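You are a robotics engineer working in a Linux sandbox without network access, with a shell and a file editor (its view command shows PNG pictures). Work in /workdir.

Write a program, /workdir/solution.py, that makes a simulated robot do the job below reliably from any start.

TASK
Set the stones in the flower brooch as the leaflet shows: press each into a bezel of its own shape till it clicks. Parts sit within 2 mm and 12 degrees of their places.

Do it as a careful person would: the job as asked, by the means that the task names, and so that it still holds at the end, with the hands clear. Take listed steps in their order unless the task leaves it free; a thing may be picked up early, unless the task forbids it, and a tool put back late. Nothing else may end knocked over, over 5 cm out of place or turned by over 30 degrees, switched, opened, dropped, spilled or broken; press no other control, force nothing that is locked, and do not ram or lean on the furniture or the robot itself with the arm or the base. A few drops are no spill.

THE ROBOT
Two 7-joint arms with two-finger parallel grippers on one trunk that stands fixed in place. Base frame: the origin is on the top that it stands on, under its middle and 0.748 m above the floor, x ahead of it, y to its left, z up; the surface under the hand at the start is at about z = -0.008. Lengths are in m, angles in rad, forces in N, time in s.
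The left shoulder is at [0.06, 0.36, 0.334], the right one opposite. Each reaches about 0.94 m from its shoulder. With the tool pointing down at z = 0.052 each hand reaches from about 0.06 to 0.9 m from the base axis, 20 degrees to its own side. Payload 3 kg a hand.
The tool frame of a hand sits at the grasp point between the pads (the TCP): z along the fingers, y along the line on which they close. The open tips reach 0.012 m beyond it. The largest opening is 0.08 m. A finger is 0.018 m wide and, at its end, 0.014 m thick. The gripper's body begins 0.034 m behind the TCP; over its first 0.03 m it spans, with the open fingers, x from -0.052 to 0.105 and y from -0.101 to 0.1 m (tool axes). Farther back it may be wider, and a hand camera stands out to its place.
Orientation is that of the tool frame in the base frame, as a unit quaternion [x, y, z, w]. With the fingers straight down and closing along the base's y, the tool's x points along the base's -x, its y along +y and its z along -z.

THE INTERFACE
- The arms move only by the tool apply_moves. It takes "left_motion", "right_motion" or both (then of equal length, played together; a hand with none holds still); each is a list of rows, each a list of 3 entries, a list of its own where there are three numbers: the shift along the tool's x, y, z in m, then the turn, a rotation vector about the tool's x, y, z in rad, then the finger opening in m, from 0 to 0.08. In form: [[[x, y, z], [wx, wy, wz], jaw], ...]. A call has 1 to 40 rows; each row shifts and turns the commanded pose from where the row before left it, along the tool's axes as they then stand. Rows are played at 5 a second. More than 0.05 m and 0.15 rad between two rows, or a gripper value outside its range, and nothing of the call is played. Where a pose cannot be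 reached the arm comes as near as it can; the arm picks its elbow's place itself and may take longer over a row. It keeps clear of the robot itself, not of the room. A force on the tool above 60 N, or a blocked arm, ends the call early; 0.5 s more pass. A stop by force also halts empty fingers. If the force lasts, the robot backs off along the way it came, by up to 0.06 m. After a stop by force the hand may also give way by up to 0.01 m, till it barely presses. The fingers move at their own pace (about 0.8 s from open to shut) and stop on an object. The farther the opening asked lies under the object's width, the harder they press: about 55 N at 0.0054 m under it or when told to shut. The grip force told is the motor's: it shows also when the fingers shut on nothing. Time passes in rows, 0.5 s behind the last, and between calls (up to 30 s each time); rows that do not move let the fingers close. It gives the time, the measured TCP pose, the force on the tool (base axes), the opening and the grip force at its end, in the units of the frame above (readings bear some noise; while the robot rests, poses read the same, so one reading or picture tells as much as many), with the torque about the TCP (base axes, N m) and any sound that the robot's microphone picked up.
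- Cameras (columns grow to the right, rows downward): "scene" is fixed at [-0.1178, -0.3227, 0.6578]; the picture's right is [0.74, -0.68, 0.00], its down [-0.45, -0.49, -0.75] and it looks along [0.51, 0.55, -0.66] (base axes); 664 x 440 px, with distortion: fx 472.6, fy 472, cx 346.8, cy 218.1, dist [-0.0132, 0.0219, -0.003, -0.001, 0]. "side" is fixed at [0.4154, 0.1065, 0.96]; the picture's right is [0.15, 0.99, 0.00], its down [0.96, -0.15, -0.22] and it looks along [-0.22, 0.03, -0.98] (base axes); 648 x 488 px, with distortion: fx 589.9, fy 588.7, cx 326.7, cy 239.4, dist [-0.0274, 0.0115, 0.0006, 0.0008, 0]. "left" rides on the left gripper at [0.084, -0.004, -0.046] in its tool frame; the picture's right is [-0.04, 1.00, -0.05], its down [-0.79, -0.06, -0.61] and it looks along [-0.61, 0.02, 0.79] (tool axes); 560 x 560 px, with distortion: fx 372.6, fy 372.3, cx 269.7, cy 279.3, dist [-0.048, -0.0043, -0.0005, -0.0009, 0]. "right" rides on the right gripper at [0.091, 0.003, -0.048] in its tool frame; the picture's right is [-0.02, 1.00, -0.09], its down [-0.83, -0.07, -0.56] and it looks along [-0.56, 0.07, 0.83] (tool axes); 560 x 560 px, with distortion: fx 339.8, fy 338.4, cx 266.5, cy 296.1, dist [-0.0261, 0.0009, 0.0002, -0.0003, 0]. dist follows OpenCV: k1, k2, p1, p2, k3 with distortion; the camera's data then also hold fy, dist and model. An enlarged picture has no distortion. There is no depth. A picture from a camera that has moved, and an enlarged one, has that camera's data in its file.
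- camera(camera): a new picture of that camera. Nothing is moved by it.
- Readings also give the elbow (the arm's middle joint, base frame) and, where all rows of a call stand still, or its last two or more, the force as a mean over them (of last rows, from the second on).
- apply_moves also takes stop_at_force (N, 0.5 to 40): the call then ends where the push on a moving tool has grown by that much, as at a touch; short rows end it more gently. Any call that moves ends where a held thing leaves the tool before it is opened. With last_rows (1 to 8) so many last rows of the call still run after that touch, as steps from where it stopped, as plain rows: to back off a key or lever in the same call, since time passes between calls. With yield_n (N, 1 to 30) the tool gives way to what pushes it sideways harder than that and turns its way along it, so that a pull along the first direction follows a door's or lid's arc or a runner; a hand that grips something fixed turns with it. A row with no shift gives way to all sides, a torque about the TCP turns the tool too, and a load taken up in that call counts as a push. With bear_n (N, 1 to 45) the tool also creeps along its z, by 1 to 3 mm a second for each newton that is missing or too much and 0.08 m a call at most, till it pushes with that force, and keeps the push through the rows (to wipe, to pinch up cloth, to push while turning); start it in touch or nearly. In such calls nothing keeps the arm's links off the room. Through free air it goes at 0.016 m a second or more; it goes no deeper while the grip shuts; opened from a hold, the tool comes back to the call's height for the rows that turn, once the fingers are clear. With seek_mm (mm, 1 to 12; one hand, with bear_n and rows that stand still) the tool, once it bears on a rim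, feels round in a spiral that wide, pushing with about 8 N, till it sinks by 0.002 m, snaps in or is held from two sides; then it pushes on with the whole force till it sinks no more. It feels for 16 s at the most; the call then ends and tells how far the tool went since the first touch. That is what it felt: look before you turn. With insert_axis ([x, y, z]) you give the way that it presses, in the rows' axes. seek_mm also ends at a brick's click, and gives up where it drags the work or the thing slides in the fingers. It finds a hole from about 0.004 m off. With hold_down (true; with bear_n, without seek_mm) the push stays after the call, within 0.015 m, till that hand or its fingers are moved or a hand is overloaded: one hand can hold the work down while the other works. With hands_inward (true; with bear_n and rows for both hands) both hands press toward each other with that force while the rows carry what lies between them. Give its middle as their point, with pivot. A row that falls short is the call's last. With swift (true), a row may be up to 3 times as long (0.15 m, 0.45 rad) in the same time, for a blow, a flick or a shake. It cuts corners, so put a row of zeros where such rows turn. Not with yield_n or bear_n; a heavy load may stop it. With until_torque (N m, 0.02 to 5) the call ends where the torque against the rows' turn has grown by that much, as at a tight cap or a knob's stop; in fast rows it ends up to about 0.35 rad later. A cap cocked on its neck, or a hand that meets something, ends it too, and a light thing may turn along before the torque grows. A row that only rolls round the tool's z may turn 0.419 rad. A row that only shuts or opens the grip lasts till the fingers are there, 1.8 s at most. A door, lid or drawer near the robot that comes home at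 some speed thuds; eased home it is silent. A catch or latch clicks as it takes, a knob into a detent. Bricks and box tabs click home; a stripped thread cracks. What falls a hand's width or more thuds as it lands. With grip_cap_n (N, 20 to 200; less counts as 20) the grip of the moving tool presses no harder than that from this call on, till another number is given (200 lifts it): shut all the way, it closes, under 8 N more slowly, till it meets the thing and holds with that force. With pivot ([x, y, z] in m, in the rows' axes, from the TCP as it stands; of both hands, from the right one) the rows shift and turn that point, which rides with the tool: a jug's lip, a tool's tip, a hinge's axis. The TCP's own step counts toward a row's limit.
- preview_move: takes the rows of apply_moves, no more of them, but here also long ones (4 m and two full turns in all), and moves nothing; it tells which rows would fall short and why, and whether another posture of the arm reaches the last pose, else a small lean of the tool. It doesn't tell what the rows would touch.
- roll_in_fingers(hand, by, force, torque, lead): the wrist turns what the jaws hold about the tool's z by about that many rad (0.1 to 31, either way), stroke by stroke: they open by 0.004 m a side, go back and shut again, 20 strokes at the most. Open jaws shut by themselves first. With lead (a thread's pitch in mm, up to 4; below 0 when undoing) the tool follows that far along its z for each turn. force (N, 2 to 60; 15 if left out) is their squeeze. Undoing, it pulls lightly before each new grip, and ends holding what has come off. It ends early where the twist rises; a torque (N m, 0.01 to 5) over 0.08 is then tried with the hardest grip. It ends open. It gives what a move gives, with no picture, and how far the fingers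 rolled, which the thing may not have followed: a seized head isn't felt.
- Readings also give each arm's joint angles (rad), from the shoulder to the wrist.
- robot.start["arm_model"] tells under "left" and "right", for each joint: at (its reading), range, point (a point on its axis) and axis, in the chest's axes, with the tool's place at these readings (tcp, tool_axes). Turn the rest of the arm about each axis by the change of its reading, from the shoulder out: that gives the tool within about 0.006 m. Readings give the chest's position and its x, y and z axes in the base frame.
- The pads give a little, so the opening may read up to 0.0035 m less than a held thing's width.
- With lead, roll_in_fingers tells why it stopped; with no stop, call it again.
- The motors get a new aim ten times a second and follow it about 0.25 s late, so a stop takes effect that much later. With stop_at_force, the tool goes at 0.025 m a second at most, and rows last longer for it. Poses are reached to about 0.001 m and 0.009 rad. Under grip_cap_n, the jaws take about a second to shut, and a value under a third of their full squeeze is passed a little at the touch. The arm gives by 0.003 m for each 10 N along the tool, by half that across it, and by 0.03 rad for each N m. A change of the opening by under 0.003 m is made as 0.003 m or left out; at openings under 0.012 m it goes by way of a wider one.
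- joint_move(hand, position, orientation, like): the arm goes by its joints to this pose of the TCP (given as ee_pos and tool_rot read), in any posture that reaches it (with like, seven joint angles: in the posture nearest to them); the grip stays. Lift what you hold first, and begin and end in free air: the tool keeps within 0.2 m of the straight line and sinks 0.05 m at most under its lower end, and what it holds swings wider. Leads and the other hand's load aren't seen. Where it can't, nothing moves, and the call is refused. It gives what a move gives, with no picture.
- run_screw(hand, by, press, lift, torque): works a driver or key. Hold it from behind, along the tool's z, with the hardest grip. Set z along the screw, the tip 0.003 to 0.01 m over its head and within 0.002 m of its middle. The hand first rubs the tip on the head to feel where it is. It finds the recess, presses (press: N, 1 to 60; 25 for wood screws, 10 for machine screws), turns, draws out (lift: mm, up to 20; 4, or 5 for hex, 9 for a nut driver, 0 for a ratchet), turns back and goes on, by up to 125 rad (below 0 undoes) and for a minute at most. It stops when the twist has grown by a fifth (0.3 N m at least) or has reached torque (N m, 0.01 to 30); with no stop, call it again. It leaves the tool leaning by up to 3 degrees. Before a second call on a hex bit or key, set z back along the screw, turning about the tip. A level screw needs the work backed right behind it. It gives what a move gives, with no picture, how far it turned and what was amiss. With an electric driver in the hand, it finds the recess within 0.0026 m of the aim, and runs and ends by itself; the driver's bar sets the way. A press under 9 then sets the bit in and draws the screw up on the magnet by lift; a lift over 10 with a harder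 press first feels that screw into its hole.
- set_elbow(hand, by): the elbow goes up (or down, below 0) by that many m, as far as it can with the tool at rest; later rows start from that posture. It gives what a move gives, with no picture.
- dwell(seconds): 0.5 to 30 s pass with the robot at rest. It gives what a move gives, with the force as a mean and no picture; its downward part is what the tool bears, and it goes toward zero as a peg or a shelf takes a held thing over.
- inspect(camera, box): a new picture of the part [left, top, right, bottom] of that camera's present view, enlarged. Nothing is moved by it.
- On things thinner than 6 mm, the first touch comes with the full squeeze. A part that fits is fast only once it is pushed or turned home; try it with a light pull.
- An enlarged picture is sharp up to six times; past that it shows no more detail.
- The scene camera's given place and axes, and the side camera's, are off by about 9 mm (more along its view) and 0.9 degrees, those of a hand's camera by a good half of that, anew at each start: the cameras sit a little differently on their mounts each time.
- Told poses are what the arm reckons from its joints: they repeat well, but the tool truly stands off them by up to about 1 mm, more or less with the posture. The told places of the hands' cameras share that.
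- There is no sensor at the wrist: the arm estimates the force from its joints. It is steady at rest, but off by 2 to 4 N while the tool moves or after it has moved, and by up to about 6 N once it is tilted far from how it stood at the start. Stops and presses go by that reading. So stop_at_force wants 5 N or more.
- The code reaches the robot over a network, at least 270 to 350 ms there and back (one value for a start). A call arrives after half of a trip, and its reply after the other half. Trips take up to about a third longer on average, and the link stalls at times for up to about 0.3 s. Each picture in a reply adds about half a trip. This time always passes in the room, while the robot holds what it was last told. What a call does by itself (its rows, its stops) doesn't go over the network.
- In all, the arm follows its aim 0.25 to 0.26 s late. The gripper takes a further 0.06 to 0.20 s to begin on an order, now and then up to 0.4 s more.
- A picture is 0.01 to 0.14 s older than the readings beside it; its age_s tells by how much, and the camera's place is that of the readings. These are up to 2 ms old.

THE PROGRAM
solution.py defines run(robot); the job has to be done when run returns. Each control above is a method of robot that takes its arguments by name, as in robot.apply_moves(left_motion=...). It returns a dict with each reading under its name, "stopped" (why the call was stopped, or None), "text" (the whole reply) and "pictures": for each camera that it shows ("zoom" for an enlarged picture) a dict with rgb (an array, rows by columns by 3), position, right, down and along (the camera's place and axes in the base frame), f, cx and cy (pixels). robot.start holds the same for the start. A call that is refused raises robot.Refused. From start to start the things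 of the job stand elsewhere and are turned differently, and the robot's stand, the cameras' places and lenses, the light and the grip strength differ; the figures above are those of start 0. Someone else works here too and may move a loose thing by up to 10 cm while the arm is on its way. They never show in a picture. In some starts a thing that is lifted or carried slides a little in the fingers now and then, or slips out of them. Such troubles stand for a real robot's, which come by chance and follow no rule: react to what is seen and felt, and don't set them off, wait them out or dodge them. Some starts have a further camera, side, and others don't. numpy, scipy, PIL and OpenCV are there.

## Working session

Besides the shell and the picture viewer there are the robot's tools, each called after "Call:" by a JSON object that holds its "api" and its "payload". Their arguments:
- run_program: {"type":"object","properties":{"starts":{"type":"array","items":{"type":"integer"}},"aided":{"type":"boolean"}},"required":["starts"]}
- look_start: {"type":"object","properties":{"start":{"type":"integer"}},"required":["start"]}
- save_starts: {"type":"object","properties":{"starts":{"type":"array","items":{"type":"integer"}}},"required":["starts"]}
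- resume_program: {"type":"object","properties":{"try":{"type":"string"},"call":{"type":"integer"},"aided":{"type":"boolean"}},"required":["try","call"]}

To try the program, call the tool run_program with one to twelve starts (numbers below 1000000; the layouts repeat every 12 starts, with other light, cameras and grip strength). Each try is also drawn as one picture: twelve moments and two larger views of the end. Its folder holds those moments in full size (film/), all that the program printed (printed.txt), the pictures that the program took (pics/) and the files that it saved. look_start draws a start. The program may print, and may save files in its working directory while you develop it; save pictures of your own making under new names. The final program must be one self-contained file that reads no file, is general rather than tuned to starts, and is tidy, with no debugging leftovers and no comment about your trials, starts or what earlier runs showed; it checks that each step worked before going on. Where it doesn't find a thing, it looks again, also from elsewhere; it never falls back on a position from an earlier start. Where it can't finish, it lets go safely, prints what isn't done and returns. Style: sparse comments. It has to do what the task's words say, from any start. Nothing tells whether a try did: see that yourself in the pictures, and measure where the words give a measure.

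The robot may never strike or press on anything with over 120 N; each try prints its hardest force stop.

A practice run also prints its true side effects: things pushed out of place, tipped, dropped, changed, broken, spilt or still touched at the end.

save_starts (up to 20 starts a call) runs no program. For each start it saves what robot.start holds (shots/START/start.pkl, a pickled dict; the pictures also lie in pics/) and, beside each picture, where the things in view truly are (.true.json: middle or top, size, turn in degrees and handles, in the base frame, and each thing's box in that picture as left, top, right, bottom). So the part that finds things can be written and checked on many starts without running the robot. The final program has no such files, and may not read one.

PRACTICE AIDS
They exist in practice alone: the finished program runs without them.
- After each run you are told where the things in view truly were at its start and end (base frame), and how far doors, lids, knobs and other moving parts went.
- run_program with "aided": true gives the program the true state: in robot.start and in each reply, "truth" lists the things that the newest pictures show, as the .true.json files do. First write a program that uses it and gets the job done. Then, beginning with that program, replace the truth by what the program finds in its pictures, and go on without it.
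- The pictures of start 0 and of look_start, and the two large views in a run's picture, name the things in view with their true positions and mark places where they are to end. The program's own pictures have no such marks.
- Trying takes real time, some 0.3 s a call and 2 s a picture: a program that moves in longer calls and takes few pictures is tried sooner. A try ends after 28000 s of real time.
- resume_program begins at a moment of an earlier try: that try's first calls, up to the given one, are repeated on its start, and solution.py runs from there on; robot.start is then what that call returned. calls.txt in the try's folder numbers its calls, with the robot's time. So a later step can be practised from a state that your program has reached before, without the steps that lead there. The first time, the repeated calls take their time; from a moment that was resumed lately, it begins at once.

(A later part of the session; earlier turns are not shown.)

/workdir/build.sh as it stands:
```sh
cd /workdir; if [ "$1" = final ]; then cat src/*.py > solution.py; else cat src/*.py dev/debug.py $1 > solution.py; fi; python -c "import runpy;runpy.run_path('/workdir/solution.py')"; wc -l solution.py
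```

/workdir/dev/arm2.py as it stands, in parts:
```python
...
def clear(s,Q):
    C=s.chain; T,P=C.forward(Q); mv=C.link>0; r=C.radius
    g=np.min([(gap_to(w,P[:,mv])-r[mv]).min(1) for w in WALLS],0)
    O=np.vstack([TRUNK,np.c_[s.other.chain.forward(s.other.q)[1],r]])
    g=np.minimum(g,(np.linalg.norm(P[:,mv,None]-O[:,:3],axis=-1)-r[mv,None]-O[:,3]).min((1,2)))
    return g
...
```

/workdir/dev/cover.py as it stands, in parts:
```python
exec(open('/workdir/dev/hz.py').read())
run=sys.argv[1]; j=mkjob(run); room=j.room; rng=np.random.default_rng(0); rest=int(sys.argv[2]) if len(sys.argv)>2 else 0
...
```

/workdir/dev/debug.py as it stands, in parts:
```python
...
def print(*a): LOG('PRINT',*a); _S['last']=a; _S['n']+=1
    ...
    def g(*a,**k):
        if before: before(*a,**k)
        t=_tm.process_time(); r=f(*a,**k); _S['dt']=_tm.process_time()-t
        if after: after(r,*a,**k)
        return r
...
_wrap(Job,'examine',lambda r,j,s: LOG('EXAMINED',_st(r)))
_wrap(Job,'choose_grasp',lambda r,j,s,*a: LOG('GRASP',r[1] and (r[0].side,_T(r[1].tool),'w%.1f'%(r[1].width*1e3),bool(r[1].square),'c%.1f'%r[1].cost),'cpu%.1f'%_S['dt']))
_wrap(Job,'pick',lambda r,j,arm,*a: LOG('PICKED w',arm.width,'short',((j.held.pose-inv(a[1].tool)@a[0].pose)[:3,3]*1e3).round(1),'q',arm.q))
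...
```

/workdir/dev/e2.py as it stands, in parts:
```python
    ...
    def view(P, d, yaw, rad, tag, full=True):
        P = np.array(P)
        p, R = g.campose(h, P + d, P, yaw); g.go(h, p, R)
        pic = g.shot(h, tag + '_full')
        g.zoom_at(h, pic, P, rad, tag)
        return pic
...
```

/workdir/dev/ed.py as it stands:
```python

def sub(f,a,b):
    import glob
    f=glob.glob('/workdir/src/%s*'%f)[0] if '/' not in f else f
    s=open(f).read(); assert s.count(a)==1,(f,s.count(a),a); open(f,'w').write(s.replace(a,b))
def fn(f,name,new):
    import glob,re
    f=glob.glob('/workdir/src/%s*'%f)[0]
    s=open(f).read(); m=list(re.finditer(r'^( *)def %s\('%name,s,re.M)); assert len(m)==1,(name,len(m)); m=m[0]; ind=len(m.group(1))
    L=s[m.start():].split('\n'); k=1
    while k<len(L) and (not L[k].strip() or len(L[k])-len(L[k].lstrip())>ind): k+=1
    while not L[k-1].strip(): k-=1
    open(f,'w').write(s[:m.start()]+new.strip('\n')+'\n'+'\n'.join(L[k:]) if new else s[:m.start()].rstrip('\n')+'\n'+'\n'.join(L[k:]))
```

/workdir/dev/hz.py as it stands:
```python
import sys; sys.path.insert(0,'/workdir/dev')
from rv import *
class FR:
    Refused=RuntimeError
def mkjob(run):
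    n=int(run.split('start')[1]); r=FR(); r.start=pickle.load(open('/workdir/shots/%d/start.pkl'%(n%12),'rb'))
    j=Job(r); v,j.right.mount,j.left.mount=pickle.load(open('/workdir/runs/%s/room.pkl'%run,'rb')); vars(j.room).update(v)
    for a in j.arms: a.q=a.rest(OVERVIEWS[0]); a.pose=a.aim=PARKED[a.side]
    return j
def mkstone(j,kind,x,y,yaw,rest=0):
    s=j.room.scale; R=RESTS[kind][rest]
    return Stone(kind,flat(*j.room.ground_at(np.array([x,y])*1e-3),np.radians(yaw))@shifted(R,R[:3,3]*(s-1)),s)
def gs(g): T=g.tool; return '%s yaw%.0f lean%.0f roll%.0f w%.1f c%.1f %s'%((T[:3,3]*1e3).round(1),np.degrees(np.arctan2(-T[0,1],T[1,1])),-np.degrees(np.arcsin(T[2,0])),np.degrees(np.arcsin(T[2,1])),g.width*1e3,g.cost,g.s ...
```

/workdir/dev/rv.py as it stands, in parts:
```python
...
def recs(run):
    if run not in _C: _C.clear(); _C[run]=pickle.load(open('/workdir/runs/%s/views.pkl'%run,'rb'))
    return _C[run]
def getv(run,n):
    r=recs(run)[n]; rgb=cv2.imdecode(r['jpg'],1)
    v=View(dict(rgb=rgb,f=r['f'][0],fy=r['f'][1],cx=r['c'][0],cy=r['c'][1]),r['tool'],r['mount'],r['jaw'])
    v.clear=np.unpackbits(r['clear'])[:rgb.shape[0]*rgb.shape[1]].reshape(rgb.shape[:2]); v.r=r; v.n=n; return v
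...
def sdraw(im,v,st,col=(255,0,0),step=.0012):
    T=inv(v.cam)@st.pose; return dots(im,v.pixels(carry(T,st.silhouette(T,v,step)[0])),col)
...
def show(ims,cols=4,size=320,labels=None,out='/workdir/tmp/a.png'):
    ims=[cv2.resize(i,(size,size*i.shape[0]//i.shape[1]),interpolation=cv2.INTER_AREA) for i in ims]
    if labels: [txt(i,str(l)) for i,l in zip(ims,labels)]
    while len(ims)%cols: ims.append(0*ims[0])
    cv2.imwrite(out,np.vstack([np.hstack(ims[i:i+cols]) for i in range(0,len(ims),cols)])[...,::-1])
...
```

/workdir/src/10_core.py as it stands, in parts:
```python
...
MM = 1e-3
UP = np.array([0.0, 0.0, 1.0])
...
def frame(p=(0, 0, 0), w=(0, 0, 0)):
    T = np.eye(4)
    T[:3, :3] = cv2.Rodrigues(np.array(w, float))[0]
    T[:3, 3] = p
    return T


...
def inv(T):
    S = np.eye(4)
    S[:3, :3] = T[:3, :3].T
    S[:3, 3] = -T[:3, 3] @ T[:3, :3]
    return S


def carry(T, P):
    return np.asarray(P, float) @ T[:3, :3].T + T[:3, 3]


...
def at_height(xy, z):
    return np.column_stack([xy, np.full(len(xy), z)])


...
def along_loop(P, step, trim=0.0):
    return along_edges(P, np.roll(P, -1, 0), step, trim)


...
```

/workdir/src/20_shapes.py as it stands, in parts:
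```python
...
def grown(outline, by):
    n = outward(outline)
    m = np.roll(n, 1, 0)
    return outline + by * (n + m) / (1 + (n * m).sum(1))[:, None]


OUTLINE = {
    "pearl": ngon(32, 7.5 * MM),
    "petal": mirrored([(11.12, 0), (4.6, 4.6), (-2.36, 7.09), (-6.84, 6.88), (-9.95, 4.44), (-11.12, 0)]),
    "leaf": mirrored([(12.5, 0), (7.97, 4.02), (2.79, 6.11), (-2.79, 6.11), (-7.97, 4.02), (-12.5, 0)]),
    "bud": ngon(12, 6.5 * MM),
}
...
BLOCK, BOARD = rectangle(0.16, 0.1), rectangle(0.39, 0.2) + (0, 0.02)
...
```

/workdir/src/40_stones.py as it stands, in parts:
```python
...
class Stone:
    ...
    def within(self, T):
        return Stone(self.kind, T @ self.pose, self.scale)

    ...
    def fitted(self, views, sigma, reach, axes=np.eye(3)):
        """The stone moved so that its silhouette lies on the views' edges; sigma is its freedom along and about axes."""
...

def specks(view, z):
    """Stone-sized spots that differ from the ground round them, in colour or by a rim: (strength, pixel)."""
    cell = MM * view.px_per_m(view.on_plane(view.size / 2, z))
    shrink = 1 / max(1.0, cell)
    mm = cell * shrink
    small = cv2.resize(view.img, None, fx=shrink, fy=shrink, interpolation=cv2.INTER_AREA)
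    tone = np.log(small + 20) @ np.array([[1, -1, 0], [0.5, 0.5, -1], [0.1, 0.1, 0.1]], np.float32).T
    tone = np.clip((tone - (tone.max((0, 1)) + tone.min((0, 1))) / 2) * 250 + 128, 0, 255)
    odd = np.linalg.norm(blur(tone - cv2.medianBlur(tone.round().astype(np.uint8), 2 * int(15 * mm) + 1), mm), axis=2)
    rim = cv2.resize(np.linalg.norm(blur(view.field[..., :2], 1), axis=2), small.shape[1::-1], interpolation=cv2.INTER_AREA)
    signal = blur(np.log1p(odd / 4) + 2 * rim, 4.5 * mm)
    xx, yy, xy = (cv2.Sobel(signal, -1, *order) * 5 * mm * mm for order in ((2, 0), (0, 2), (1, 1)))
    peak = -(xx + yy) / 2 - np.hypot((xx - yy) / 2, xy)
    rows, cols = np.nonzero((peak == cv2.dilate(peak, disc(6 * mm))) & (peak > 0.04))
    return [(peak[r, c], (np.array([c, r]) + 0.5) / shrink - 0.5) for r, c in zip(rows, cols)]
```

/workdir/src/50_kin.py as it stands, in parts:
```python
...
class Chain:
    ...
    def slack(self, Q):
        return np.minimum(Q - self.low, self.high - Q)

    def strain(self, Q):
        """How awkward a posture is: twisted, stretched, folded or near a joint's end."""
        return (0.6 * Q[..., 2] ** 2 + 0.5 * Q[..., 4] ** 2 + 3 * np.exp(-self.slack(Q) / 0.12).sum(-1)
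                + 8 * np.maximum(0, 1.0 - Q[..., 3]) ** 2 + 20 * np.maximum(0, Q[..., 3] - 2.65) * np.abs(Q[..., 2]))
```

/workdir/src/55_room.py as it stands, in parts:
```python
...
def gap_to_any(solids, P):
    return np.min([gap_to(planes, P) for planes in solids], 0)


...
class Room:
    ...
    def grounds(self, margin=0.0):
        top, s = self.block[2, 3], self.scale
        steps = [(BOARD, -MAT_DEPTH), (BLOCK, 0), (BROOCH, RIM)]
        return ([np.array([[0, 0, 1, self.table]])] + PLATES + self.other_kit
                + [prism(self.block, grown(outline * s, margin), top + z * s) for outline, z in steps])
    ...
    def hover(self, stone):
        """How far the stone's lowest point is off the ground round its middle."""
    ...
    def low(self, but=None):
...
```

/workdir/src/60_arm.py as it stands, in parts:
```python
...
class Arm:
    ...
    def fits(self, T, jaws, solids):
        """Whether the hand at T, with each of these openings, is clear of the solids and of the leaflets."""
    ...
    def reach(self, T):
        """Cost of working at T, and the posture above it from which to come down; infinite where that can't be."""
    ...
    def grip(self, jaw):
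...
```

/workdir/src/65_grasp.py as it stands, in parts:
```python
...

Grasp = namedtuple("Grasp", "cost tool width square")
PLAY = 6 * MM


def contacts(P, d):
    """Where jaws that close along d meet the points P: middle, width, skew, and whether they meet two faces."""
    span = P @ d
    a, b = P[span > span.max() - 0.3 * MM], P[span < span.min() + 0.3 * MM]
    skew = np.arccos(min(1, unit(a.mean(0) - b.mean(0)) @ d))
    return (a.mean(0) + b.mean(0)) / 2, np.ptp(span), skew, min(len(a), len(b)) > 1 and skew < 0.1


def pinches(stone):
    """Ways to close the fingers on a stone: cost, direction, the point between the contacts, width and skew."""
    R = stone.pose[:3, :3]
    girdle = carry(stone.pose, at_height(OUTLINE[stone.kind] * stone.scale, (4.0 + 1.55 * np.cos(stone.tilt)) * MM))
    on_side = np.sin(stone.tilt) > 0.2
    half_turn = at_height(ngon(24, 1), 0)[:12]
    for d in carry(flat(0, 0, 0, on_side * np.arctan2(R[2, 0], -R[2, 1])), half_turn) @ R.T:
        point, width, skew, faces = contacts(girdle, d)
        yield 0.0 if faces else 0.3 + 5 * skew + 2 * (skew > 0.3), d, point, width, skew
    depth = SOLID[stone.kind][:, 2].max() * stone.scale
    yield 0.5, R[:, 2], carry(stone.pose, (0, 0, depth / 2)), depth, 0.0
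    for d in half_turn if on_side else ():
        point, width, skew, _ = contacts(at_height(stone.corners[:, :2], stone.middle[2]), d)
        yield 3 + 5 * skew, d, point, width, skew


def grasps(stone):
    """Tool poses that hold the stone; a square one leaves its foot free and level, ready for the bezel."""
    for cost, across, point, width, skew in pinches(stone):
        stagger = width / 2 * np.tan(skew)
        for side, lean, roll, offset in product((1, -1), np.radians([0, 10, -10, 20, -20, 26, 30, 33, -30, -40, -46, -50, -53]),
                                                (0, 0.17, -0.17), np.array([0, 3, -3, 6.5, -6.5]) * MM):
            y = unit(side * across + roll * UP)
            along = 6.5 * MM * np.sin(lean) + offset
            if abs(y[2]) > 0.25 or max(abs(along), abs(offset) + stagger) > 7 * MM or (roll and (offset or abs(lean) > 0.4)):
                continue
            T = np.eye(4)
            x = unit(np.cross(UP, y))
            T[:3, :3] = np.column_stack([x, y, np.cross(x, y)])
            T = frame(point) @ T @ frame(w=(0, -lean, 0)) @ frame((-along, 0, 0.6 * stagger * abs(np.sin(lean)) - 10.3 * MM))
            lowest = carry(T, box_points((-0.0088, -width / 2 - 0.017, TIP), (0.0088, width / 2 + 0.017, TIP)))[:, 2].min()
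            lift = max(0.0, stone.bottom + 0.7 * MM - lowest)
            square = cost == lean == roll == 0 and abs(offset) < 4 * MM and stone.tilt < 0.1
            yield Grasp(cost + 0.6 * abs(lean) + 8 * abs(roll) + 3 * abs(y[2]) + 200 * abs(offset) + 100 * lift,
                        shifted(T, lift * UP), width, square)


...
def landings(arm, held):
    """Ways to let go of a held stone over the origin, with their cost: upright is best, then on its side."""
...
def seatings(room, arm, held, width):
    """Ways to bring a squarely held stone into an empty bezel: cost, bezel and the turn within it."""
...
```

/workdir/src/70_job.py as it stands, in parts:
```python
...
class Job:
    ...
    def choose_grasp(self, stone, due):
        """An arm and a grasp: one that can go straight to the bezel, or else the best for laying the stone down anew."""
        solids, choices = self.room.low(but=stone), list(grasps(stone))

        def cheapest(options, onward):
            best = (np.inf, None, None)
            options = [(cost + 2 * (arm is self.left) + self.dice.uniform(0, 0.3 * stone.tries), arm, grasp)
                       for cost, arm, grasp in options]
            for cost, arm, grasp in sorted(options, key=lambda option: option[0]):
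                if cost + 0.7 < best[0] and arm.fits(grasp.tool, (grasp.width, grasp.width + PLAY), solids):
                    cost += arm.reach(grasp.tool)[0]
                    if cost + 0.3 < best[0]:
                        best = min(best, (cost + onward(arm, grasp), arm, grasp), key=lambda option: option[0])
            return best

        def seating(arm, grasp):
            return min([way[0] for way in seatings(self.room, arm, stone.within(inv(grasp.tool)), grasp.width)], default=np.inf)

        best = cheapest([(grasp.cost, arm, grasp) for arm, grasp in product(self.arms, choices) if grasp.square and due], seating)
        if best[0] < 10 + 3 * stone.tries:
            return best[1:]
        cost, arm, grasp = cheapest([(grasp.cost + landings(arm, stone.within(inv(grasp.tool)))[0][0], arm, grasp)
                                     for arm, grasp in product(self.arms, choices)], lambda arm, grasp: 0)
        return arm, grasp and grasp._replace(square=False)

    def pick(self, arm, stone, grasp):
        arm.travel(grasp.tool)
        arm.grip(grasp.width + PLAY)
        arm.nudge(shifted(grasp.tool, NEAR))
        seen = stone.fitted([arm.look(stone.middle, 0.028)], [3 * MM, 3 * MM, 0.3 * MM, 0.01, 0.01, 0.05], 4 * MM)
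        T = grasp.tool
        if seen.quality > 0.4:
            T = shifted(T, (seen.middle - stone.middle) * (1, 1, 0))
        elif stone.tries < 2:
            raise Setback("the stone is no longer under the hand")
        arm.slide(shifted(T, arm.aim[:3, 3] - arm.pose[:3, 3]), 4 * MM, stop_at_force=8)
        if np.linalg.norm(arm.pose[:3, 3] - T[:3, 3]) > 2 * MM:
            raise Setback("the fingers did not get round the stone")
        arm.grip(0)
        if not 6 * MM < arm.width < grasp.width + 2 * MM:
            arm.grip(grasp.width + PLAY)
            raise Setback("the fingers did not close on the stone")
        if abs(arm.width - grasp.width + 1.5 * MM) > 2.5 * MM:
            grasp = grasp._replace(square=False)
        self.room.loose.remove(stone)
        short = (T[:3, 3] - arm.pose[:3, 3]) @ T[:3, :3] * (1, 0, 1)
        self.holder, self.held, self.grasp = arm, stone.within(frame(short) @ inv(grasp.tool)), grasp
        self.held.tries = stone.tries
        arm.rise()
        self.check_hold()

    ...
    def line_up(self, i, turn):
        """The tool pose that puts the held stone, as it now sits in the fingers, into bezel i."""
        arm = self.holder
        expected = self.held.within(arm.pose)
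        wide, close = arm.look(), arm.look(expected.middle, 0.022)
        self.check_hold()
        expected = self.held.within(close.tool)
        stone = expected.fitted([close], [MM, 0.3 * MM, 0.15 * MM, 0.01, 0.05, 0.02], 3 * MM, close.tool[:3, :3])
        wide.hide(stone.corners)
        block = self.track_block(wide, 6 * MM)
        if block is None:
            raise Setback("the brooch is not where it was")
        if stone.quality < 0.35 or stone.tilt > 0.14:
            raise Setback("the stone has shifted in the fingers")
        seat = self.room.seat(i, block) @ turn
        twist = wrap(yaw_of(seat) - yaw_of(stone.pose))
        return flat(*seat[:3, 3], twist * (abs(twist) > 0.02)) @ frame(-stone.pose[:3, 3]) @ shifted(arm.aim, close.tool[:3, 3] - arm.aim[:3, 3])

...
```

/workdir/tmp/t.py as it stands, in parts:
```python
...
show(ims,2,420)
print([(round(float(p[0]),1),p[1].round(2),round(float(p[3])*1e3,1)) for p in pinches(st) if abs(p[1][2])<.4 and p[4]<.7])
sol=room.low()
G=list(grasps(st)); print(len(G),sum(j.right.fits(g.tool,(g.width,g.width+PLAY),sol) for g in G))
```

View /workdir/tmp/a.png

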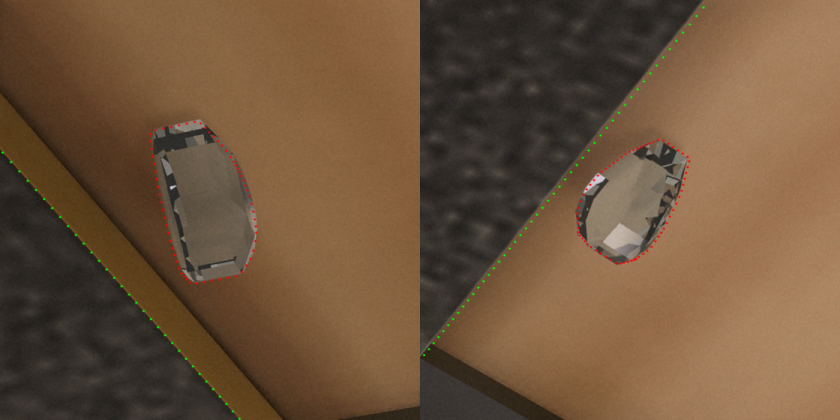

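```bash
cd /workdir && python - <<'E'
exec(open('dev/ed.py').read())
sub('65','''Grasp = namedtuple("Grasp", "cost tool width square")
PLAY = 6 * MM
''','''PLAY = 6 * MM


class Grasp(namedtuple("Grasp", "cost tool width square sweep", defaults=[0.0])):
    @property
    def jaws(self):
        """The openings that the fingers pass, the widest first."""
        return np.linspace(min(0.08, self.width + PLAY + 2 * abs(self.sweep)), self.width, 3 if self.sweep else 2)

    def aside(self, sweep):
        """The same grasp, off centre: one finger sweeps the stone to the middle as it closes."""
        return self._replace(tool=self.tool @ frame((0, sweep, 0)), square=False, sweep=sweep)
''')
sub('70',"arm.fits(grasp.tool, (grasp.width, grasp.width + PLAY), solids)","arm.fits(grasp.tool, grasp.jaws, solids)")
sub('70',"""        cost, arm, grasp = cheapest([(grasp.cost + landings(arm, stone.within(inv(grasp.tool)))[0][0], arm, grasp)
                                     for arm, grasp in product(self.arms, choices)], lambda arm, grasp: 0)
        return arm, grasp and grasp._replace(square=False)
""","""        costs = [grasp.cost + landings(self.right, stone.within(inv(grasp.tool)))[0][0] for grasp in choices]
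        for sweeps in ((0,), (0.012, -0.012), (0.024, -0.024)):
            _, arm, grasp = cheapest([(cost, arm, grasp.aside(sweep)) for (cost, grasp), arm, sweep
                                      in product(zip(costs, choices), self.arms, sweeps)], lambda arm, grasp: 0)
            if grasp:
                break
        return arm, grasp
""")
sub('70',"""        arm.grip(grasp.width + PLAY)
        arm.nudge""","""        arm.grip(grasp.jaws[0])
        arm.nudge""")
sub('70',"@ T[:3, :3] * (1, 0, 1)\n","@ T[:3, :3] * (1, 0, 1) + (0, grasp.sweep, 0)\n")
sub('/workdir/dev/hz.py',"c%.1f %s'%","c%.1f %s sw%.0f'%"); sub('/workdir/dev/hz.py',"g.square)","g.square,g.sweep*1e3)")
sub('/workdir/dev/debug.py',"'c%.1f'%r[1].cost","'c%.1f sw%.0f'%(r[1].cost,r[1].sweep*1e3)")
E
cat >> tmp/t.py <<'E'
t=time.time(); a,g=j.choose_grasp(st,True); print(g and (a.side,gs(g)),time.time()-t)
rng=np.random.default_rng(0); n=0; res=[]
while n<60:
    loop=[BOARD,BLOCK][n%2]; P=along_loop(at_height(grown(loop*room.scale,rng.uniform(.006,.014)),0),.005)[0]; P=carry(room.block,P[rng.integers(len(P))])*1e3
    k=['petal','leaf','petal','bud','pearl'][n%5]; s=mkstone(j,k,P[0],P[1],rng.uniform(0,360),rng.choice([0,0,1,2]))
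    gap=gap_to_any([p for p in room.grounds() if p[-1,3]>s.bottom+.005],s.corners*(1,1,0)-UP).min()
    if gap<0 or room.hover(s)>.001 or np.hypot(P[0]-60,P[1]-360)<130: continue
    n+=1; t=time.time(); a,g=j.choose_grasp(s,True)
    if not g or g.sweep or g.cost>4: print(k,P[:2].round(),'tilt%.0f gap%.1f'%(np.degrees(s.tilt),gap*1e3),g and gs(g),round(time.time()-t))
E
python tmp/t.py | tail -n +7
```

```text
('right', '[111.6 169.4  12.7] yaw-0 lean-30 roll0 w23.2 c1.8 False sw-24') 2.896268129348755
petal [114. 201.] tilt0 gap3.7 None 4
leaf [160.   3.] tilt0 gap0.5 None 2
bud [166. -15.] tilt90 gap2.6 [163.1 -15.5  14. ] yaw-165 lean10 roll0 w15.5 c4.2 False sw0 1
petal [ 189. -110.] tilt90 gap0.9 None 2
leaf [ 297. -137.] tilt0 gap0.4 None 2
petal [408.   1.] tilt90 gap3.0 [406.4  -0.2  13.3] yaw15 lean10 roll0 w23.7 c4.1 False sw0 1
petal [190.   7.] tilt0 gap5.9 None 4
leaf [322.  29.] tilt180 gap2.2 [315.9   5.4  28.5] yaw150 lean-0 roll-0 w27.2 c1.6 False sw24 2
petal [105. 235.] tilt180 gap6.6 None 3
leaf [349. 257.] tilt0 gap2.9 None 2
bud [ 331. -131.] tilt90 gap4.8 [ 331.6 -132.5   13.5] yaw105 lean-0 roll0 w14.7 c4.9 False sw0 1
leaf [425. -89.] tilt90 gap0.6 [427.7 -89.3  12.5] yaw180 lean10 roll0 w27.0 c5.1 False sw0 0
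bud [134. 134.] tilt90 gap1.1 None 4
```

```bash
cd /workdir && python - <<'E'
exec(open('dev/ed.py').read())
sub('65','def pinches(stone):','def pinches(stone, block):')
sub('65','for d in half_turn if on_side else ():','for d in half_turn @ block[:3, :3].T:')
sub('65','''    on_side = np.sin(stone.tilt) > 0.2
''','''    first = np.arctan2(R[2, 0], -R[2, 1]) if np.sin(stone.tilt) > 0.2 else 0.0
''')
sub('65','on_side * np.arctan2(R[2, 0], -R[2, 1])','first')
sub('65','def grasps(stone):','def grasps(stone, block, spread=7 * MM):')
sub('65','in pinches(stone):','in pinches(stone, block):')
sub('65','max(abs(along), abs(offset) + stagger) > 7 * MM','abs(along) > 7 * MM or abs(offset) + stagger > spread')
sub('70',"solids, choices = self.room.low(but=stone), list(grasps(stone))","solids, block = self.room.low(but=stone), self.room.block")
s=open('src/70_job.py').read()
a=s.index('        def cheapest'); b=s.index('    def pick(')
s=s[:a]+'''        def cheapest(choices, onward):
            best = (np.inf, None, None)
            options = [(cost + 2 * (arm is self.left) + self.dice.uniform(0, 0.3 * stone.tries), arm, grasp)
                       for (cost, grasp), arm in product(choices, self.arms)]
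            for cost, arm, grasp in sorted(options, key=lambda option: option[0]):
                if cost + 0.7 < best[0] and arm.fits(grasp.tool, grasp.jaws, solids):
                    cost += arm.reach(grasp.tool)[0]
                    if cost + 0.3 < best[0]:
                        best = min(best, (cost + onward(arm, grasp), arm, grasp), key=lambda option: option[0])
            return best

        def seating(arm, grasp):
            return min([way[0] for way in seatings(self.room, arm, stone.within(inv(grasp.tool)), grasp.width)], default=np.inf)

        best = cheapest([(grasp.cost, grasp) for grasp in grasps(stone, block) if grasp.square and due], seating)
        if best[0] >= 10 + 3 * stone.tries:
            for spread, sweeps in ((7, [0]), (7, [12, -12, 24, -24]), (14, [10, -10])):
                rated = [(grasp.cost + landings(self.right, stone.within(inv(grasp.tool)))[0][0], grasp)
                         for grasp in grasps(stone, block, spread * MM)]
                best = cheapest([(cost + 0.05 * abs(sweep), grasp.aside(sweep * MM))
                                 for (cost, grasp), sweep in product(rated, sweeps)], lambda arm, grasp: 0)
                if best[0] < np.inf:
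                    break
        return best[1:]

'''+s[b:]
open('src/70_job.py','w').write(s)
E
sed -i 's/pinches(st)/pinches(st,room.block)/; s/grasps(st))/grasps(st,room.block))/' tmp/t.py; python tmp/t.py | tail -n +7; sh build.sh;  sh dev/lg 019_start18 | grep -B7 -A3 "shifted\|out of reach" | cut -c1-150; sh dev/lg 019_start3 | grep -B4 -A3 "no bezel"; sh dev/lg 019_start7 | grep -B4 -A3 "out of reach"
```

```text
('right', '[111.6 169.4  12.7] yaw-0 lean-30 roll0 w23.2 c1.8 False sw-24') 2.508565664291382
petal [114. 201.] tilt0 gap3.7 None 12
bud [312.  56.] tilt90 gap1.1 [314.2  56.7  27.7] yaw13 lean20 roll0 w13.9 c4.0 False sw0 1
leaf [160.   3.] tilt0 gap0.5 [159.9   3.5  11.7] yaw-167 lean-0 roll0 w17.2 c5.4 False sw0 1
bud [166. -15.] tilt90 gap2.6 [163.1 -15.4  14. ] yaw-167 lean10 roll0 w15.5 c4.0 False sw0 1
petal [ 189. -110.] tilt90 gap0.9 [ 188.2 -111.2   14.8] yaw13 lean-30 roll0 w24.0 c4.7 False sw0 1
leaf [ 297. -137.] tilt0 gap0.4 [ 306.6 -134.9   11.7] yaw103 lean-0 roll0 w17.9 c6.3 False sw-10 8
petal [190.   7.] tilt0 gap5.9 [192.9   8.2  24.7] yaw-167 lean-0 roll0 w21.2 c5.2 False sw0 2
leaf [322.  29.] tilt180 gap2.2 [315.9   5.4  28.5] yaw150 lean-0 roll-0 w27.2 c1.6 False sw24 3
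petal [105. 235.] tilt180 gap6.6 None 11
leaf [349. 257.] tilt0 gap2.9 [359.1 250.4  12.3] yaw22 lean-0 roll0 w23.5 c6.2 False sw-10 6
bud [ 331. -131.] tilt90 gap4.8 [ 330.8 -129.6   13.5] yaw103 lean-0 roll0 w14.9 c4.1 False sw0 1
leaf [425. -89.] tilt90 gap0.6 [424.7 -89.4  12.9] yaw178 lean10 roll0 w26.7 c4.7 False sw0 1
bud [134. 134.] tilt90 gap1.1 [130.8 122.9  13.5] yaw-167 lean-0 roll0 w14.0 c6.0 False sw10 7
1632 solution.py
 80 rec v[41, 42] pearl [488. 295.2 -1.7] yaw3 tilt0 q0.85 / pearl t179 0.43 petal t0 0.38 | TRUE [488. 295. -1.] -37.0 0
 80 EXAMINED pearl [488. 295.2 -1.7] yaw3 tilt0 q0.85
 80 GRASP ('right', '[488. 295.2 8.6] yaw18 lean-0 roll0', 'w14.8', True, 'c0.0') cpu0.7
 89 fit pick v43 pearl [487.4 295.1 -1.8] yaw3 tilt0 q0.97 d(tool) [0.6 0.1 0.1] | TRUE [488. 295. -1.] -37.0 0
 95 PICKED w 0.0118 short [ 0.3 0. -0.5]
 99 fit line_up v45 pearl [318. 288.8 38.5] yaw28 tilt3 q0.34 d(tool) [ 1.9 -0.3 0.1] | TRUE [320. 291. 37.] -19.0 0
 99 PRINT pearl: the stone has shifted in the fingers
 99 SETDOWN [296.7 122.2 20.2] yaw-0 lean0 roll0 pearl [296.4 122.2 10.4] yaw-15 tilt0 q0.00
 107 ! right F-stop None F [-1.4 -0.8 0.8] at [297.1 122.1 21.8] w 0.0122
 119 rec v[46, 47] pearl [297.6 121.9 10. ] yaw-2 tilt0 q0.87 / petal t1 0.44 bud t0 0.38 | TRUE [298. 122. 11.] -61.0 0
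--
 172 fit pick v53 petal [429.3 366.8 9.4] yaw-143 tilt0 q0.90 d(tool) [ 0.3 0.3 -0.1] | TRUE [429. 366. 9.] -143.0 0
 178 PICKED w 0.0126 short [-0.5 0. 0.3]
 181 REFUSED left [336. 266. 64.]
 181 REFUSED left [336. 266. 64.]
 189 REFUSED left [336. 266. 64.]
 189 REFUSED left [336. 266. 64.]
 189 REFUSED left [336. 266. 64.]
 189 PRINT petal: a pose is out of reach
 189 SETDOWN [382.4 101.9 21. ] yaw-100 lean0 roll0 petal [382.9 104.7 9.4] yaw80 tilt0 q0.00
 205 posture off left [ 1.46 -0.01 -0.94 2.79 -0.06 0.36 -0.86] [ 1.26 -0.01 -0.74 2.8 -0.06 0.35 -0.86]
 216 rec v[54, 55] petal [382.5 103.8 9.7] yaw80 tilt0 q0.98 / petal t180 0.91 leaf t1 0.45 | TRUE [383. 106. 9.] 81.0 0
 482 EXAMINED bud [396.8 229.1 14.5] yaw22 tilt0 q1.00
 482 GRASP ('right', '[396.8 229.1 25.6] yaw67 lean-0 roll0', 'w13.1', True, 'c0.0') cpu1.2
 490 fit pick v94 bud [396.9 228.8 14.8] yaw21 tilt0 q0.96 d(tool) [ 0.2 -0.2 -0.3] | TRUE [397. 229. 15.] 141.0 0
 496 PICKED w 0.0118 short [-0. 0. -1.]
 496 PRINT bud: no bezel is in reach
 496 SETDOWN [349. -78.8 25.1] yaw40 lean-2 roll0 bud [348.7 -79. 15. ] yaw-5 tilt2 q0.00
 515 rec v[95, 96] bud [349.4 -78.5 14.7] yaw25 tilt0 q0.99 / bud t180 0.80 petal t0 0.33 | TRUE [350. -78. 15.] 115.0 0
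 515 EXAMINED bud [349.4 -78.5 14.7] yaw25 tilt0 q0.99
 208 fit pick v55 petal [ 98.1 111.1 2. ] yaw-175 tilt0 q0.65 d(tool) [ 0.6 -0.1 0.2] | TRUE [ 96. 111. 2.] -175.0 0
 214 PICKED w 0.0121 short [-0.1 0. 0.6]
 218 fit line_up v57 petal [291.5 74.8 41.3] yaw125 tilt2 q0.80 d(tool) [-1.7 0. -0. ] | TRUE [290. 76. 41.] 126.0 2
 227 PUSH True [ 0 0 -1][-0.1 -0.7 4.6] [0 0 0][0.5 0.3 5.7] [-1 0 2][0.1 0.5 1.9]! [-1 -2 11][-0.2 -0.1 0.4] snap [-1 0 4][-0.2 0.1 0.4]
 236 PRINT petal: a pose is out of reach
 251 rec v[59, 60] petal [290.3 274.4 2.2] yaw-6 tilt0 q0.89 / petal t180 0.90 pearl t0 0.41 | TRUE [291. 275. 2.] -6.0 0
 251 EXAMINED petal [290.3 274.4 2.2] yaw-6 tilt0 q0.89
 251 GRASP ('right', '[291.5 274.3 13.7] yaw84 lean-0 roll0', 'w21.1', False, 'c0.3') cpu0.4
```

```bash
cd /workdir && grep -h REFUSED runs/019_*/log.txt | cut -c7-200 | tr -s ' '; grep -h "line_up.* pearl " runs/01[69]*/log.txt | tr -s ' ' | cut -c5-140; cat > tmp/t.py <<'E'
exec(open('dev/hz.py').read())
v=getv('019_start18',45); k,P=v.r['held']; e=Stone(k,P,v.r['scale']).within(v.tool)
s=e.fitted([v],[MM, 0.3 * MM, 0.15 * MM, 0.01, 0.05, 0.02], 3 * MM, v.tool[:3, :3])
a=sdraw(sdraw(v.rgb.copy(),v,e,(0,255,0)),v,s); show([a,v.rgb*v.clear[...,None]],2,420)
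E
python tmp/t.py
```

```text
 REFUSED right [ 0.7 0.76 0.51 1.61 -0.44 0.95 -0.85] [-0.79 -0.25 -0.08 2.09 -0.02 1.3 0.02] [ 0.74 1.17 0.92 1.06 -0.87 1.27 -0.02] [317. 367. 144.] it found no way there; nothin
 REFUSED left [ 0.13 -0.39 0.13 2.22 0.05 1.31 -0.05] [ 0.31 0.14 -0.01 2.73 2.22 -0.09 -0.09] [-0.98 0.26 1.04 2.95 0.87 -0.24 0.77] [388. 393. 67.] it found no way there; nothing
 REFUSED left [ 0.12 -0.39 0.14 2.22 0.06 1.31 -0.05] [ 0.92 0.24 -0.95 2.94 -0.74 -0.2 0.79] [ 1.02 0.42 -0.89 2.6 -2.23 -0.42 1.47] [336. 266. 64.] it found no way there; nothing
 REFUSED left [ 0.12 -0.39 0.14 2.22 0.06 1.31 -0.05] [ 0.92 0.24 -0.95 2.94 -0.74 -0.2 0.79] [ 0.88 0.38 -0.73 2.57 -2.41 -0.38 1.65] [336. 266. 64.] it found no way there; nothing
 REFUSED left [ 0.12 -0.39 0.14 2.22 0.06 1.31 -0.05] [-0.71 -0.66 -0.03 2.82 0.71 0.93 -1.22] [-0.38 0.42 0.91 2.61 2.22 -0.42 -2.76] [336. 266. 64.] it found no way there; nothing
 REFUSED left [ 0.12 -0.39 0.14 2.22 0.06 1.31 -0.05] [-0.71 -0.66 -0.03 2.82 0.71 0.93 -1.22] [-0.24 0.38 0.75 2.57 2.39 -0.38 -2.94] [336. 266. 64.] it found no way there; nothing
 REFUSED left [ 0.12 -0.39 0.14 2.22 0.06 1.31 -0.05] [-0.71 -0.66 -0.03 2.82 0.71 0.93 -1.22] [-0.53 0.51 1.08 2.65 2.03 -0.5 -2.57] [336. 266. 64.] it found no way there; nothing
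 REFUSED left [ 0.13 -0.39 0.12 2.22 0.05 1.31 -0.05] [ 0.07 0.42 -0.96 2.6 -2.25 -0.43 -1.58] [ 0.27 0.21 -1.22 2.94 -1.19 -0.24 -0.9 ] [305. 568. 82.] it found no way there; nothing
 REFUSED right [ 0.13 -0.39 0.12 2.22 0.05 1.31 -0.05] [-0.85 -0.25 -0.02 2.09 -0.01 1.3 -0. ] [ 1.18 0.94 0.02 1.08 -0.02 1.12 -1.41] [342. 360. 151.] it found no way there; nothin
 REFUSED right [0.76 0.73 0.23 0.84 0.37 1.85 0.9 ] [-0.67 -0.25 -0.18 2.09 -0.05 1.3 0.04] [ 0.73 1.03 0.82 1.23 -0.74 1.18 -0.53] [303. 351. 151.] it found no way there; nothing
 fit line_up v53 pearl [276.8 140.5 39.9] yaw4 tilt1 q0.73 d(tool) [ 0.3 -0. 0.1] | TRUE brooch pearl [277. 140. 40.] -56.0 0
 fit line_up v139 pearl [267.7 114.2 44.1] yaw-6 tilt0 q0.75 d(tool) [ 0. -0.1 0. ] | TRUE brooch pearl [268. 114. 44.] 151.0 0
 fit line_up v57 pearl [238.6 104.2 46.2] yaw12 tilt1 q0.91 d(tool) [-0.2 -0.1 0. ] | TRUE brooch pearl [239. 104. 46.] -64.0 0
 fit line_up v48 pearl [319.5 290.3 39. ] yaw28 tilt2 q0.94 d(tool) [-0.5 0. -0.1] | TRUE brooch pearl [319. 291. 40.] -12.0 0
 fit line_up v43 pearl [277.6 93.9 42.3] yaw-30 tilt1 q0.75 d(tool) [-0.6 0. -0.1] | TRUE brooch pearl [277. 94. 43.] 108.0 0
 fit line_up v53 pearl [293.4 142.8 41.2] yaw33 tilt1 q0.67 d(tool) [-0.1 -0. -0.1] | TRUE brooch pearl [293. 143. 42.] 11.0 0
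 fit line_up v129 pearl [323.4 131.4 45.4] yaw-7 tilt2 q0.90 d(tool) [ 0.5 -0. 0. ] | TRUE brooch pearl [322. 131. 46.] 161.0 0
 fit line_up v44 pearl [319.1 149.9 40.1] yaw-8 tilt1 q0.75 d(tool) [ 0.2 -0. -0. ] | TRUE brooch pearl [319. 150. 41.] -143.0 0
 fit line_up v60 pearl [351.8 316.2 45.1] yaw17 tilt1 q0.79 d(tool) [-1.1 0. -0.1] | TRUE brooch pearl [352. 316. 46.] -97.0 0
fit line_up v40 pearl [240.1 144.2 46.3] yaw-2 tilt1 q0.96 d(tool) [0.4 0.1 0. ] | TRUE brooch pearl [240. 144. 47.] -58.0 0
 fit line_up v43 pearl [345.4 330.1 37.6] yaw-14 tilt1 q0.98 d(tool) [-0.6 -0. -0. ] | TRUE brooch pearl [345. 330. 39.] 168.0 0
 fit line_up v47 pearl [238.7 103.8 45.5] yaw12 tilt2 q0.69 d(tool) [-0.4 -0. -0. ] | TRUE brooch pearl [239. 104. 46.] -63.0 0
fit line_up v45 pearl [318. 288.8 38.5] yaw28 tilt3 q0.34 d(tool) [ 1.9 -0.3 0.1] | TRUE brooch pearl [320. 291. 37.] -19.0 0
 fit line_up v50 pearl [318.9 289.8 38.5] yaw-2 tilt1 q0.78 d(tool) [-0.9 0. -0. ] | TRUE brooch pearl [319. 290. 39.] -61.0 0
 fit line_up v50 pearl [291.9 104.2 44.4] yaw-5 tilt2 q0.92 d(tool) [-0.3 -0. 0. ] | TRUE brooch pearl [292. 104. 45.] -50.0 0
 fit line_up v53 pearl [351.7 316.1 45. ] yaw17 tilt1 q0.59 d(tool) [-0.6 0. -0.1] | TRUE brooch pearl [352. 316. 46.] -76.0 0
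fit line_up v42 pearl [278. 93.1 42.5] yaw-30 tilt2 q1.00 d(tool) [-0.4 0. 0. ] | TRUE brooch pearl [278. 94. 43.] 111.0 0
```

View /workdir/tmp/a.png

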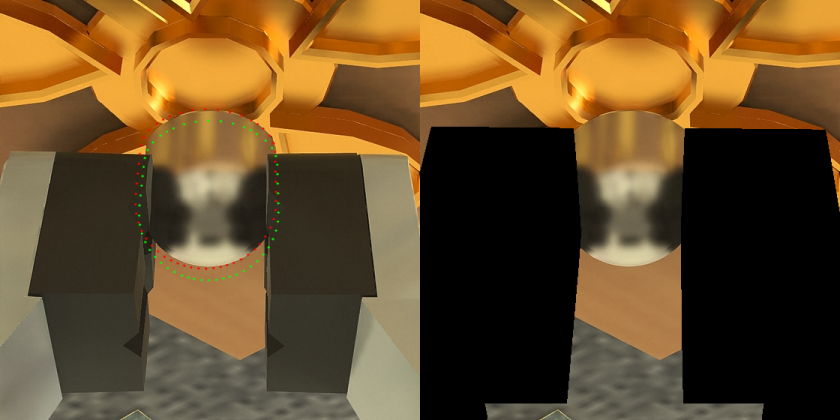

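```bash
cd /workdir && cat > tmp/t.py <<'E'
exec(open('dev/hz.py').read())
import os,re
rows=[];H=[]
for d in sorted(glob.glob('runs/01[69]_*')):
    run=d[5:]
    for l in open(d+'/log.txt'):
        if 'PUSH' in l:
            m=re.search(r'\[([^\[\]]*)\]( snap)?!',l)
            if m: H.append(float(m[1].split()[2]))
    for i,r in enumerate(recs(run)):
        if r['by']=='line_up' and r['point'] is not None:
            v=getv(run,i); k,P=r['held']; e=Stone(k,P,r['scale']).within(v.tool)
            a=e.fitted([v],[MM, 0.3 * MM, 0.15 * MM, 0.01, 0.05, 0.02], 3 * MM, v.tool[:3, :3])
            b=a.fitted([v],[3*MM, 0.3 * MM, 2 * MM, 0.005, 0.02, 0.01], .6 * MM, v.tool[:3, :3])
            da,db=((s.middle-e.middle)@v.tool[:3,:3]*1e3 for s in(a,b))
            rows.append((k,a.quality,b.quality,*da,*db))
            if a.quality<.6 or abs(da[0])>1.3 or abs(db[2])>1.2: print(run,i,k,'%.2f %.2f'%(a.quality,b.quality),da.round(1),db.round(1),round(np.degrees(a.tilt)),round(np.degrees(b.tilt)))
for k in OUTLINE:
    A=np.array([r[1:] for r in rows if r[0]==k]); print(k,len(A),np.median(A,0),A.std(0))
print(np.percentile(H,[0,2,10,50,90,98,100]),sorted(H)[-8:])
E
python tmp/t.py; sh dev/lg 016_start8 | grep -B3 -A2 shifted
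```

```text
016_start1 152 petal 0.59 0.83 [ 0.8 -0.   0.2] [-0.4 -0.   1. ] 2 1
016_start11 72 petal 0.58 0.59 [ 0.3 -0.1  0.1] [-0.  -0.1  0.3] 1 0
016_start18 66 petal 0.85 1.00 [1.5 0.  0.2] [0.9 0.  0.7] 0 1
016_start4 98 bud 0.59 0.65 [ 0.  -0.   0.1] [-0.3 -0.   0.3] 1 1
016_start5 97 petal 0.58 0.64 [-0.6  0.  -0.1] [-0.3 -0.  -0.2] 0 1
016_start8 55 petal 0.31 0.43 [-1.   0.3 -0.1] [-2.6  0.3  0.5] 1 1
019_start10 58 petal 0.57 0.61 [ 0.4 -0.   0. ] [-0.1  0.   0.4] 2 1
019_start11 52 petal 0.58 0.68 [ 0.2 -0.1  0.1] [-0.6 -0.   0.5] 0 1
019_start11 70 petal 0.78 0.90 [ 1.7 -0.   0.3] [1.2 0.  0.6] 0 1
019_start18 45 pearl 0.34 0.83 [ 1.9 -0.3  0.1] [-0.2 -0.   1.7] 3 3
019_start18 71 petal 0.83 0.98 [1.7 0.  0.2] [ 1.2 -0.   0.6] 0 1
019_start18 76 petal 0.63 0.98 [1.7 0.  0.2] [ 0.9 -0.   0.9] 1 1
019_start5 53 pearl 0.59 0.83 [-0.6  0.  -0.1] [ 0.2 -0.1 -0.5] 1 0
019_start7 52 petal 0.76 0.97 [2.2 0.  0.3] [ 1.4 -0.   0.8] 0 1
019_start7 57 petal 0.80 0.86 [-1.7  0.  -0. ] [-1.7  0.  -0. ] 2 2
pearl 17 [ 0.78  0.83 -0.32 -0.01 -0.03 -0.25 -0.01 -0.01] [0.16 0.09 0.66 0.08 0.07 0.35 0.03 0.46]
petal 77 [ 0.77  0.83  0.11 -0.01  0.08 -0.21 -0.01  0.31] [0.11 0.11 0.65 0.06 0.11 0.61 0.05 0.37]
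leaf 26 [ 0.95  0.95  0.12  0.01 -0.    0.    0.01  0.  ] [0.07 0.05 0.4  0.02 0.1  0.23 0.02 0.3 ]
bud 26 [ 0.8   0.84 -0.12 -0.01  0.06 -0.25 -0.01  0.14] [0.09 0.09 0.4  0.03 0.08 0.3  0.03 0.21]
[-0.1   0.27  1.2   1.8   2.2   2.46  3.5 ] [2.3, 2.3, 2.3, 2.4, 2.4, 2.8, 3.4, 3.5]
 196 fit pick v53 petal [188.5 -60.1 17. ] yaw148 tilt0 q0.90 d(tool) [ 0.9 -0.1 -0.2] | TRUE [187. -59. 17.] 148.0 0
 202 PICKED w 0.0122 short [-0.5 0. 0.5]
 205 fit line_up v55 petal [253.6 122.6 45.2] yaw124 tilt1 q0.31 d(tool) [-1. 0.3 -0.1] | TRUE [252. 127. 45.] 124.0 3
 205 PRINT petal: the stone has shifted in the fingers
 205 SETDOWN [301.9 -29.5 28.8] yaw80 lean0 roll0 petal [302.5 -25.7 17. ] yaw80 tilt0 q0.00
 223 rec v[56, 57] petal [302.9 -20.9 16.9] yaw80 tilt0 q0.98 / petal t180 0.90 pearl t0 0.44 | TRUE [304. -20. 17.] 80.0 0
```

```bash
cd /workdir && python - <<'E'
exec(open('dev/ed.py').read())
sub('50',"""        return (0.6 * Q[..., 2] ** 2 + 0.5 * Q[..., 4] ** 2 + 3 * np.exp(-self.slack(Q) / 0.12).sum(-1)
                + 8 * np.maximum(0, 1.0 - Q[..., 3]) ** 2 + 20 * np.maximum(0, Q[..., 3] - 2.65) * np.abs(Q[..., 2]))""",
"""        swing, elbow, twist = np.abs(Q[:, 2:5]).T
        return (0.6 * swing ** 2 + 0.5 * twist ** 2 + 6 * (twist > 1.7) + 3 * np.exp(-self.slack(Q) / 0.12).sum(-1)
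                + 8 * np.maximum(0, 1.0 - elbow) ** 2 + 20 * np.maximum(0, elbow - 2.65) * swing)""")
sub('70',"(14, [10, -10])","(14, [10, -10, 24, -24])")
E
sed -i 's/0.02\], 3 \* MM/0.02], 7 * MM/; s/if a.quality<.6 or abs(da\[0\])>1.3/if b.quality<.6 or abs(db[0])>1.5/' tmp/t.py; python tmp/t.py
```

```text
016_start11 72 petal 0.58 0.59 [ 0.3 -0.1  0.1] [-0.  -0.1  0.3] 1 0
016_start8 55 petal 0.39 0.35 [-1.8  0.1 -0.1] [-2.3  0.   0. ] 1 1
019_start11 62 petal 0.59 0.57 [ 0.1 -0.1  0. ] [-0.1 -0.1  0.1] 0 0
019_start18 45 pearl 0.36 0.83 [ 1.8 -0.3  0.1] [-0.3 -0.   1.7] 3 2
019_start7 57 petal 0.86 0.83 [-1.6  0.  -0. ] [-1.7  0.  -0. ] 2 2
pearl 17 [ 0.88  0.87 -0.35 -0.01 -0.03 -0.27 -0.02 -0.04] [0.15 0.08 0.64 0.07 0.08 0.33 0.03 0.45]
petal 77 [ 0.77  0.83  0.1  -0.01  0.08 -0.2  -0.01  0.31] [0.11 0.12 0.66 0.05 0.11 0.59 0.04 0.37]
leaf 26 [ 0.95  0.95  0.12  0.01 -0.    0.    0.01  0.  ] [0.07 0.05 0.4  0.02 0.1  0.23 0.02 0.3 ]
bud 26 [ 0.79  0.84 -0.12 -0.    0.05 -0.21 -0.01  0.14] [0.09 0.08 0.42 0.04 0.07 0.3  0.03 0.23]
[-0.1   0.27  1.2   1.8   2.2   2.46  3.5 ] [2.3, 2.3, 2.3, 2.4, 2.4, 2.8, 3.4, 3.5]
```

```bash
cd /workdir && cat > tmp/t.py <<'E'
exec(open('dev/hz.py').read())
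ims=[]
for run,n in(('016_start8',55),('019_start11',62),('016_start11',72)):
    v=getv(run,n); k,P=v.r['held']; e=Stone(k,P,v.r['scale']).within(v.tool)
    s=e.fitted([v],[MM, 0.3 * MM, 0.15 * MM, 0.01, 0.05, 0.02], 7 * MM, v.tool[:3, :3])
    s=s.fitted([v],[3*MM, 0.3 * MM, 2 * MM, 0.005, 0.02, 0.01], .6 * MM, v.tool[:3, :3])
    ims.append(sdraw(sdraw(v.rgb.copy(),v,e,(0,255,0)),v,s))
show(ims,3,380)
E
python tmp/t.py
```

```text
(no output)
```

View /workdir/tmp/a.png

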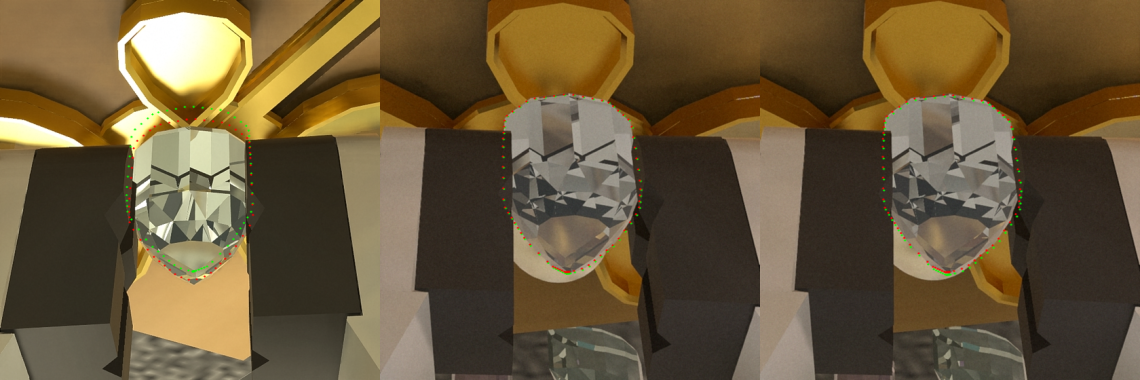

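```bash
cd /workdir && python - <<'E'
exec(open('dev/ed.py').read())
sub('70',"""        stone = expected.fitted([close], [MM, 0.3 * MM, 0.15 * MM, 0.01, 0.05, 0.02], 3 * MM, close.tool[:3, :3])
""","""        stone = in_fingers(expected, close)
""")
sub('70',"if stone.quality < 0.35 or stone.tilt > 0.14:","if stone.quality < 0.42 or stone.tilt > 0.14 or np.linalg.norm(stone.middle - expected.middle) > 3.5 * MM:")
sub('40',"def specks(",'''def in_fingers(stone, view):
    """The held stone as the hand's camera shows it; it may have slid between the pads."""
    stone = stone.fitted([view], [4 * MM, 0.3 * MM, 0.15 * MM, 0.01, 0.05, 0.02], 6 * MM, view.tool[:3, :3])
    return stone.fitted([view], [3 * MM, 0.3 * MM, 2 * MM, 0.005, 0.02, 0.01], 0.6 * MM, view.tool[:3, :3])


def specks(''')
E
cat > tmp/t.py <<'E'
exec(open('dev/hz.py').read())
rows=[]
for d in sorted(glob.glob('runs/01[69]_*')):
    run=d[5:]
    for i,r in enumerate(recs(run)):
        if r['by']=='line_up' and r['point'] is not None:
            v=getv(run,i); k,P=r['held']; e=Stone(k,P,r['scale']).within(v.tool)
            b=in_fingers(e,v); db=(b.middle-e.middle)@v.tool[:3,:3]*1e3
            rows.append((k,b.quality,*db))
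            if b.quality<.6 or abs(db[0])>1.5 or abs(db[2])>1.2: print(run,i,k,'%.2f'%(b.quality),db.round(1),round(np.degrees(b.tilt)))
for k in OUTLINE:
    A=np.array([r[1:] for r in rows if r[0]==k]); print(k,len(A),np.median(A,0),A.std(0))
E
python tmp/t.py
```

```text
016_start11 72 petal 0.59 [-0.  -0.1  0.3] 0
016_start18 61 petal 0.57 [-0.7 -0.   0.2] 0
016_start8 55 petal 0.43 [-3.3 -0.2  0.6] 1
019_start11 62 petal 0.57 [-0.1 -0.1  0.1] 0
019_start18 45 pearl 0.83 [-0.2 -0.   1.7] 3
019_start7 57 petal 0.81 [-1.8  0.   0. ] 2
pearl 17 [ 0.83 -0.26 -0.02 -0.02] [0.08 0.4  0.03 0.46]
petal 77 [ 0.83 -0.21 -0.01  0.31] [0.12 0.65 0.04 0.36]
leaf 26 [0.95 0.   0.01 0.  ] [0.05 0.23 0.02 0.3 ]
bud 26 [ 0.82 -0.26 -0.01  0.14] [0.09 0.31 0.03 0.21]
```

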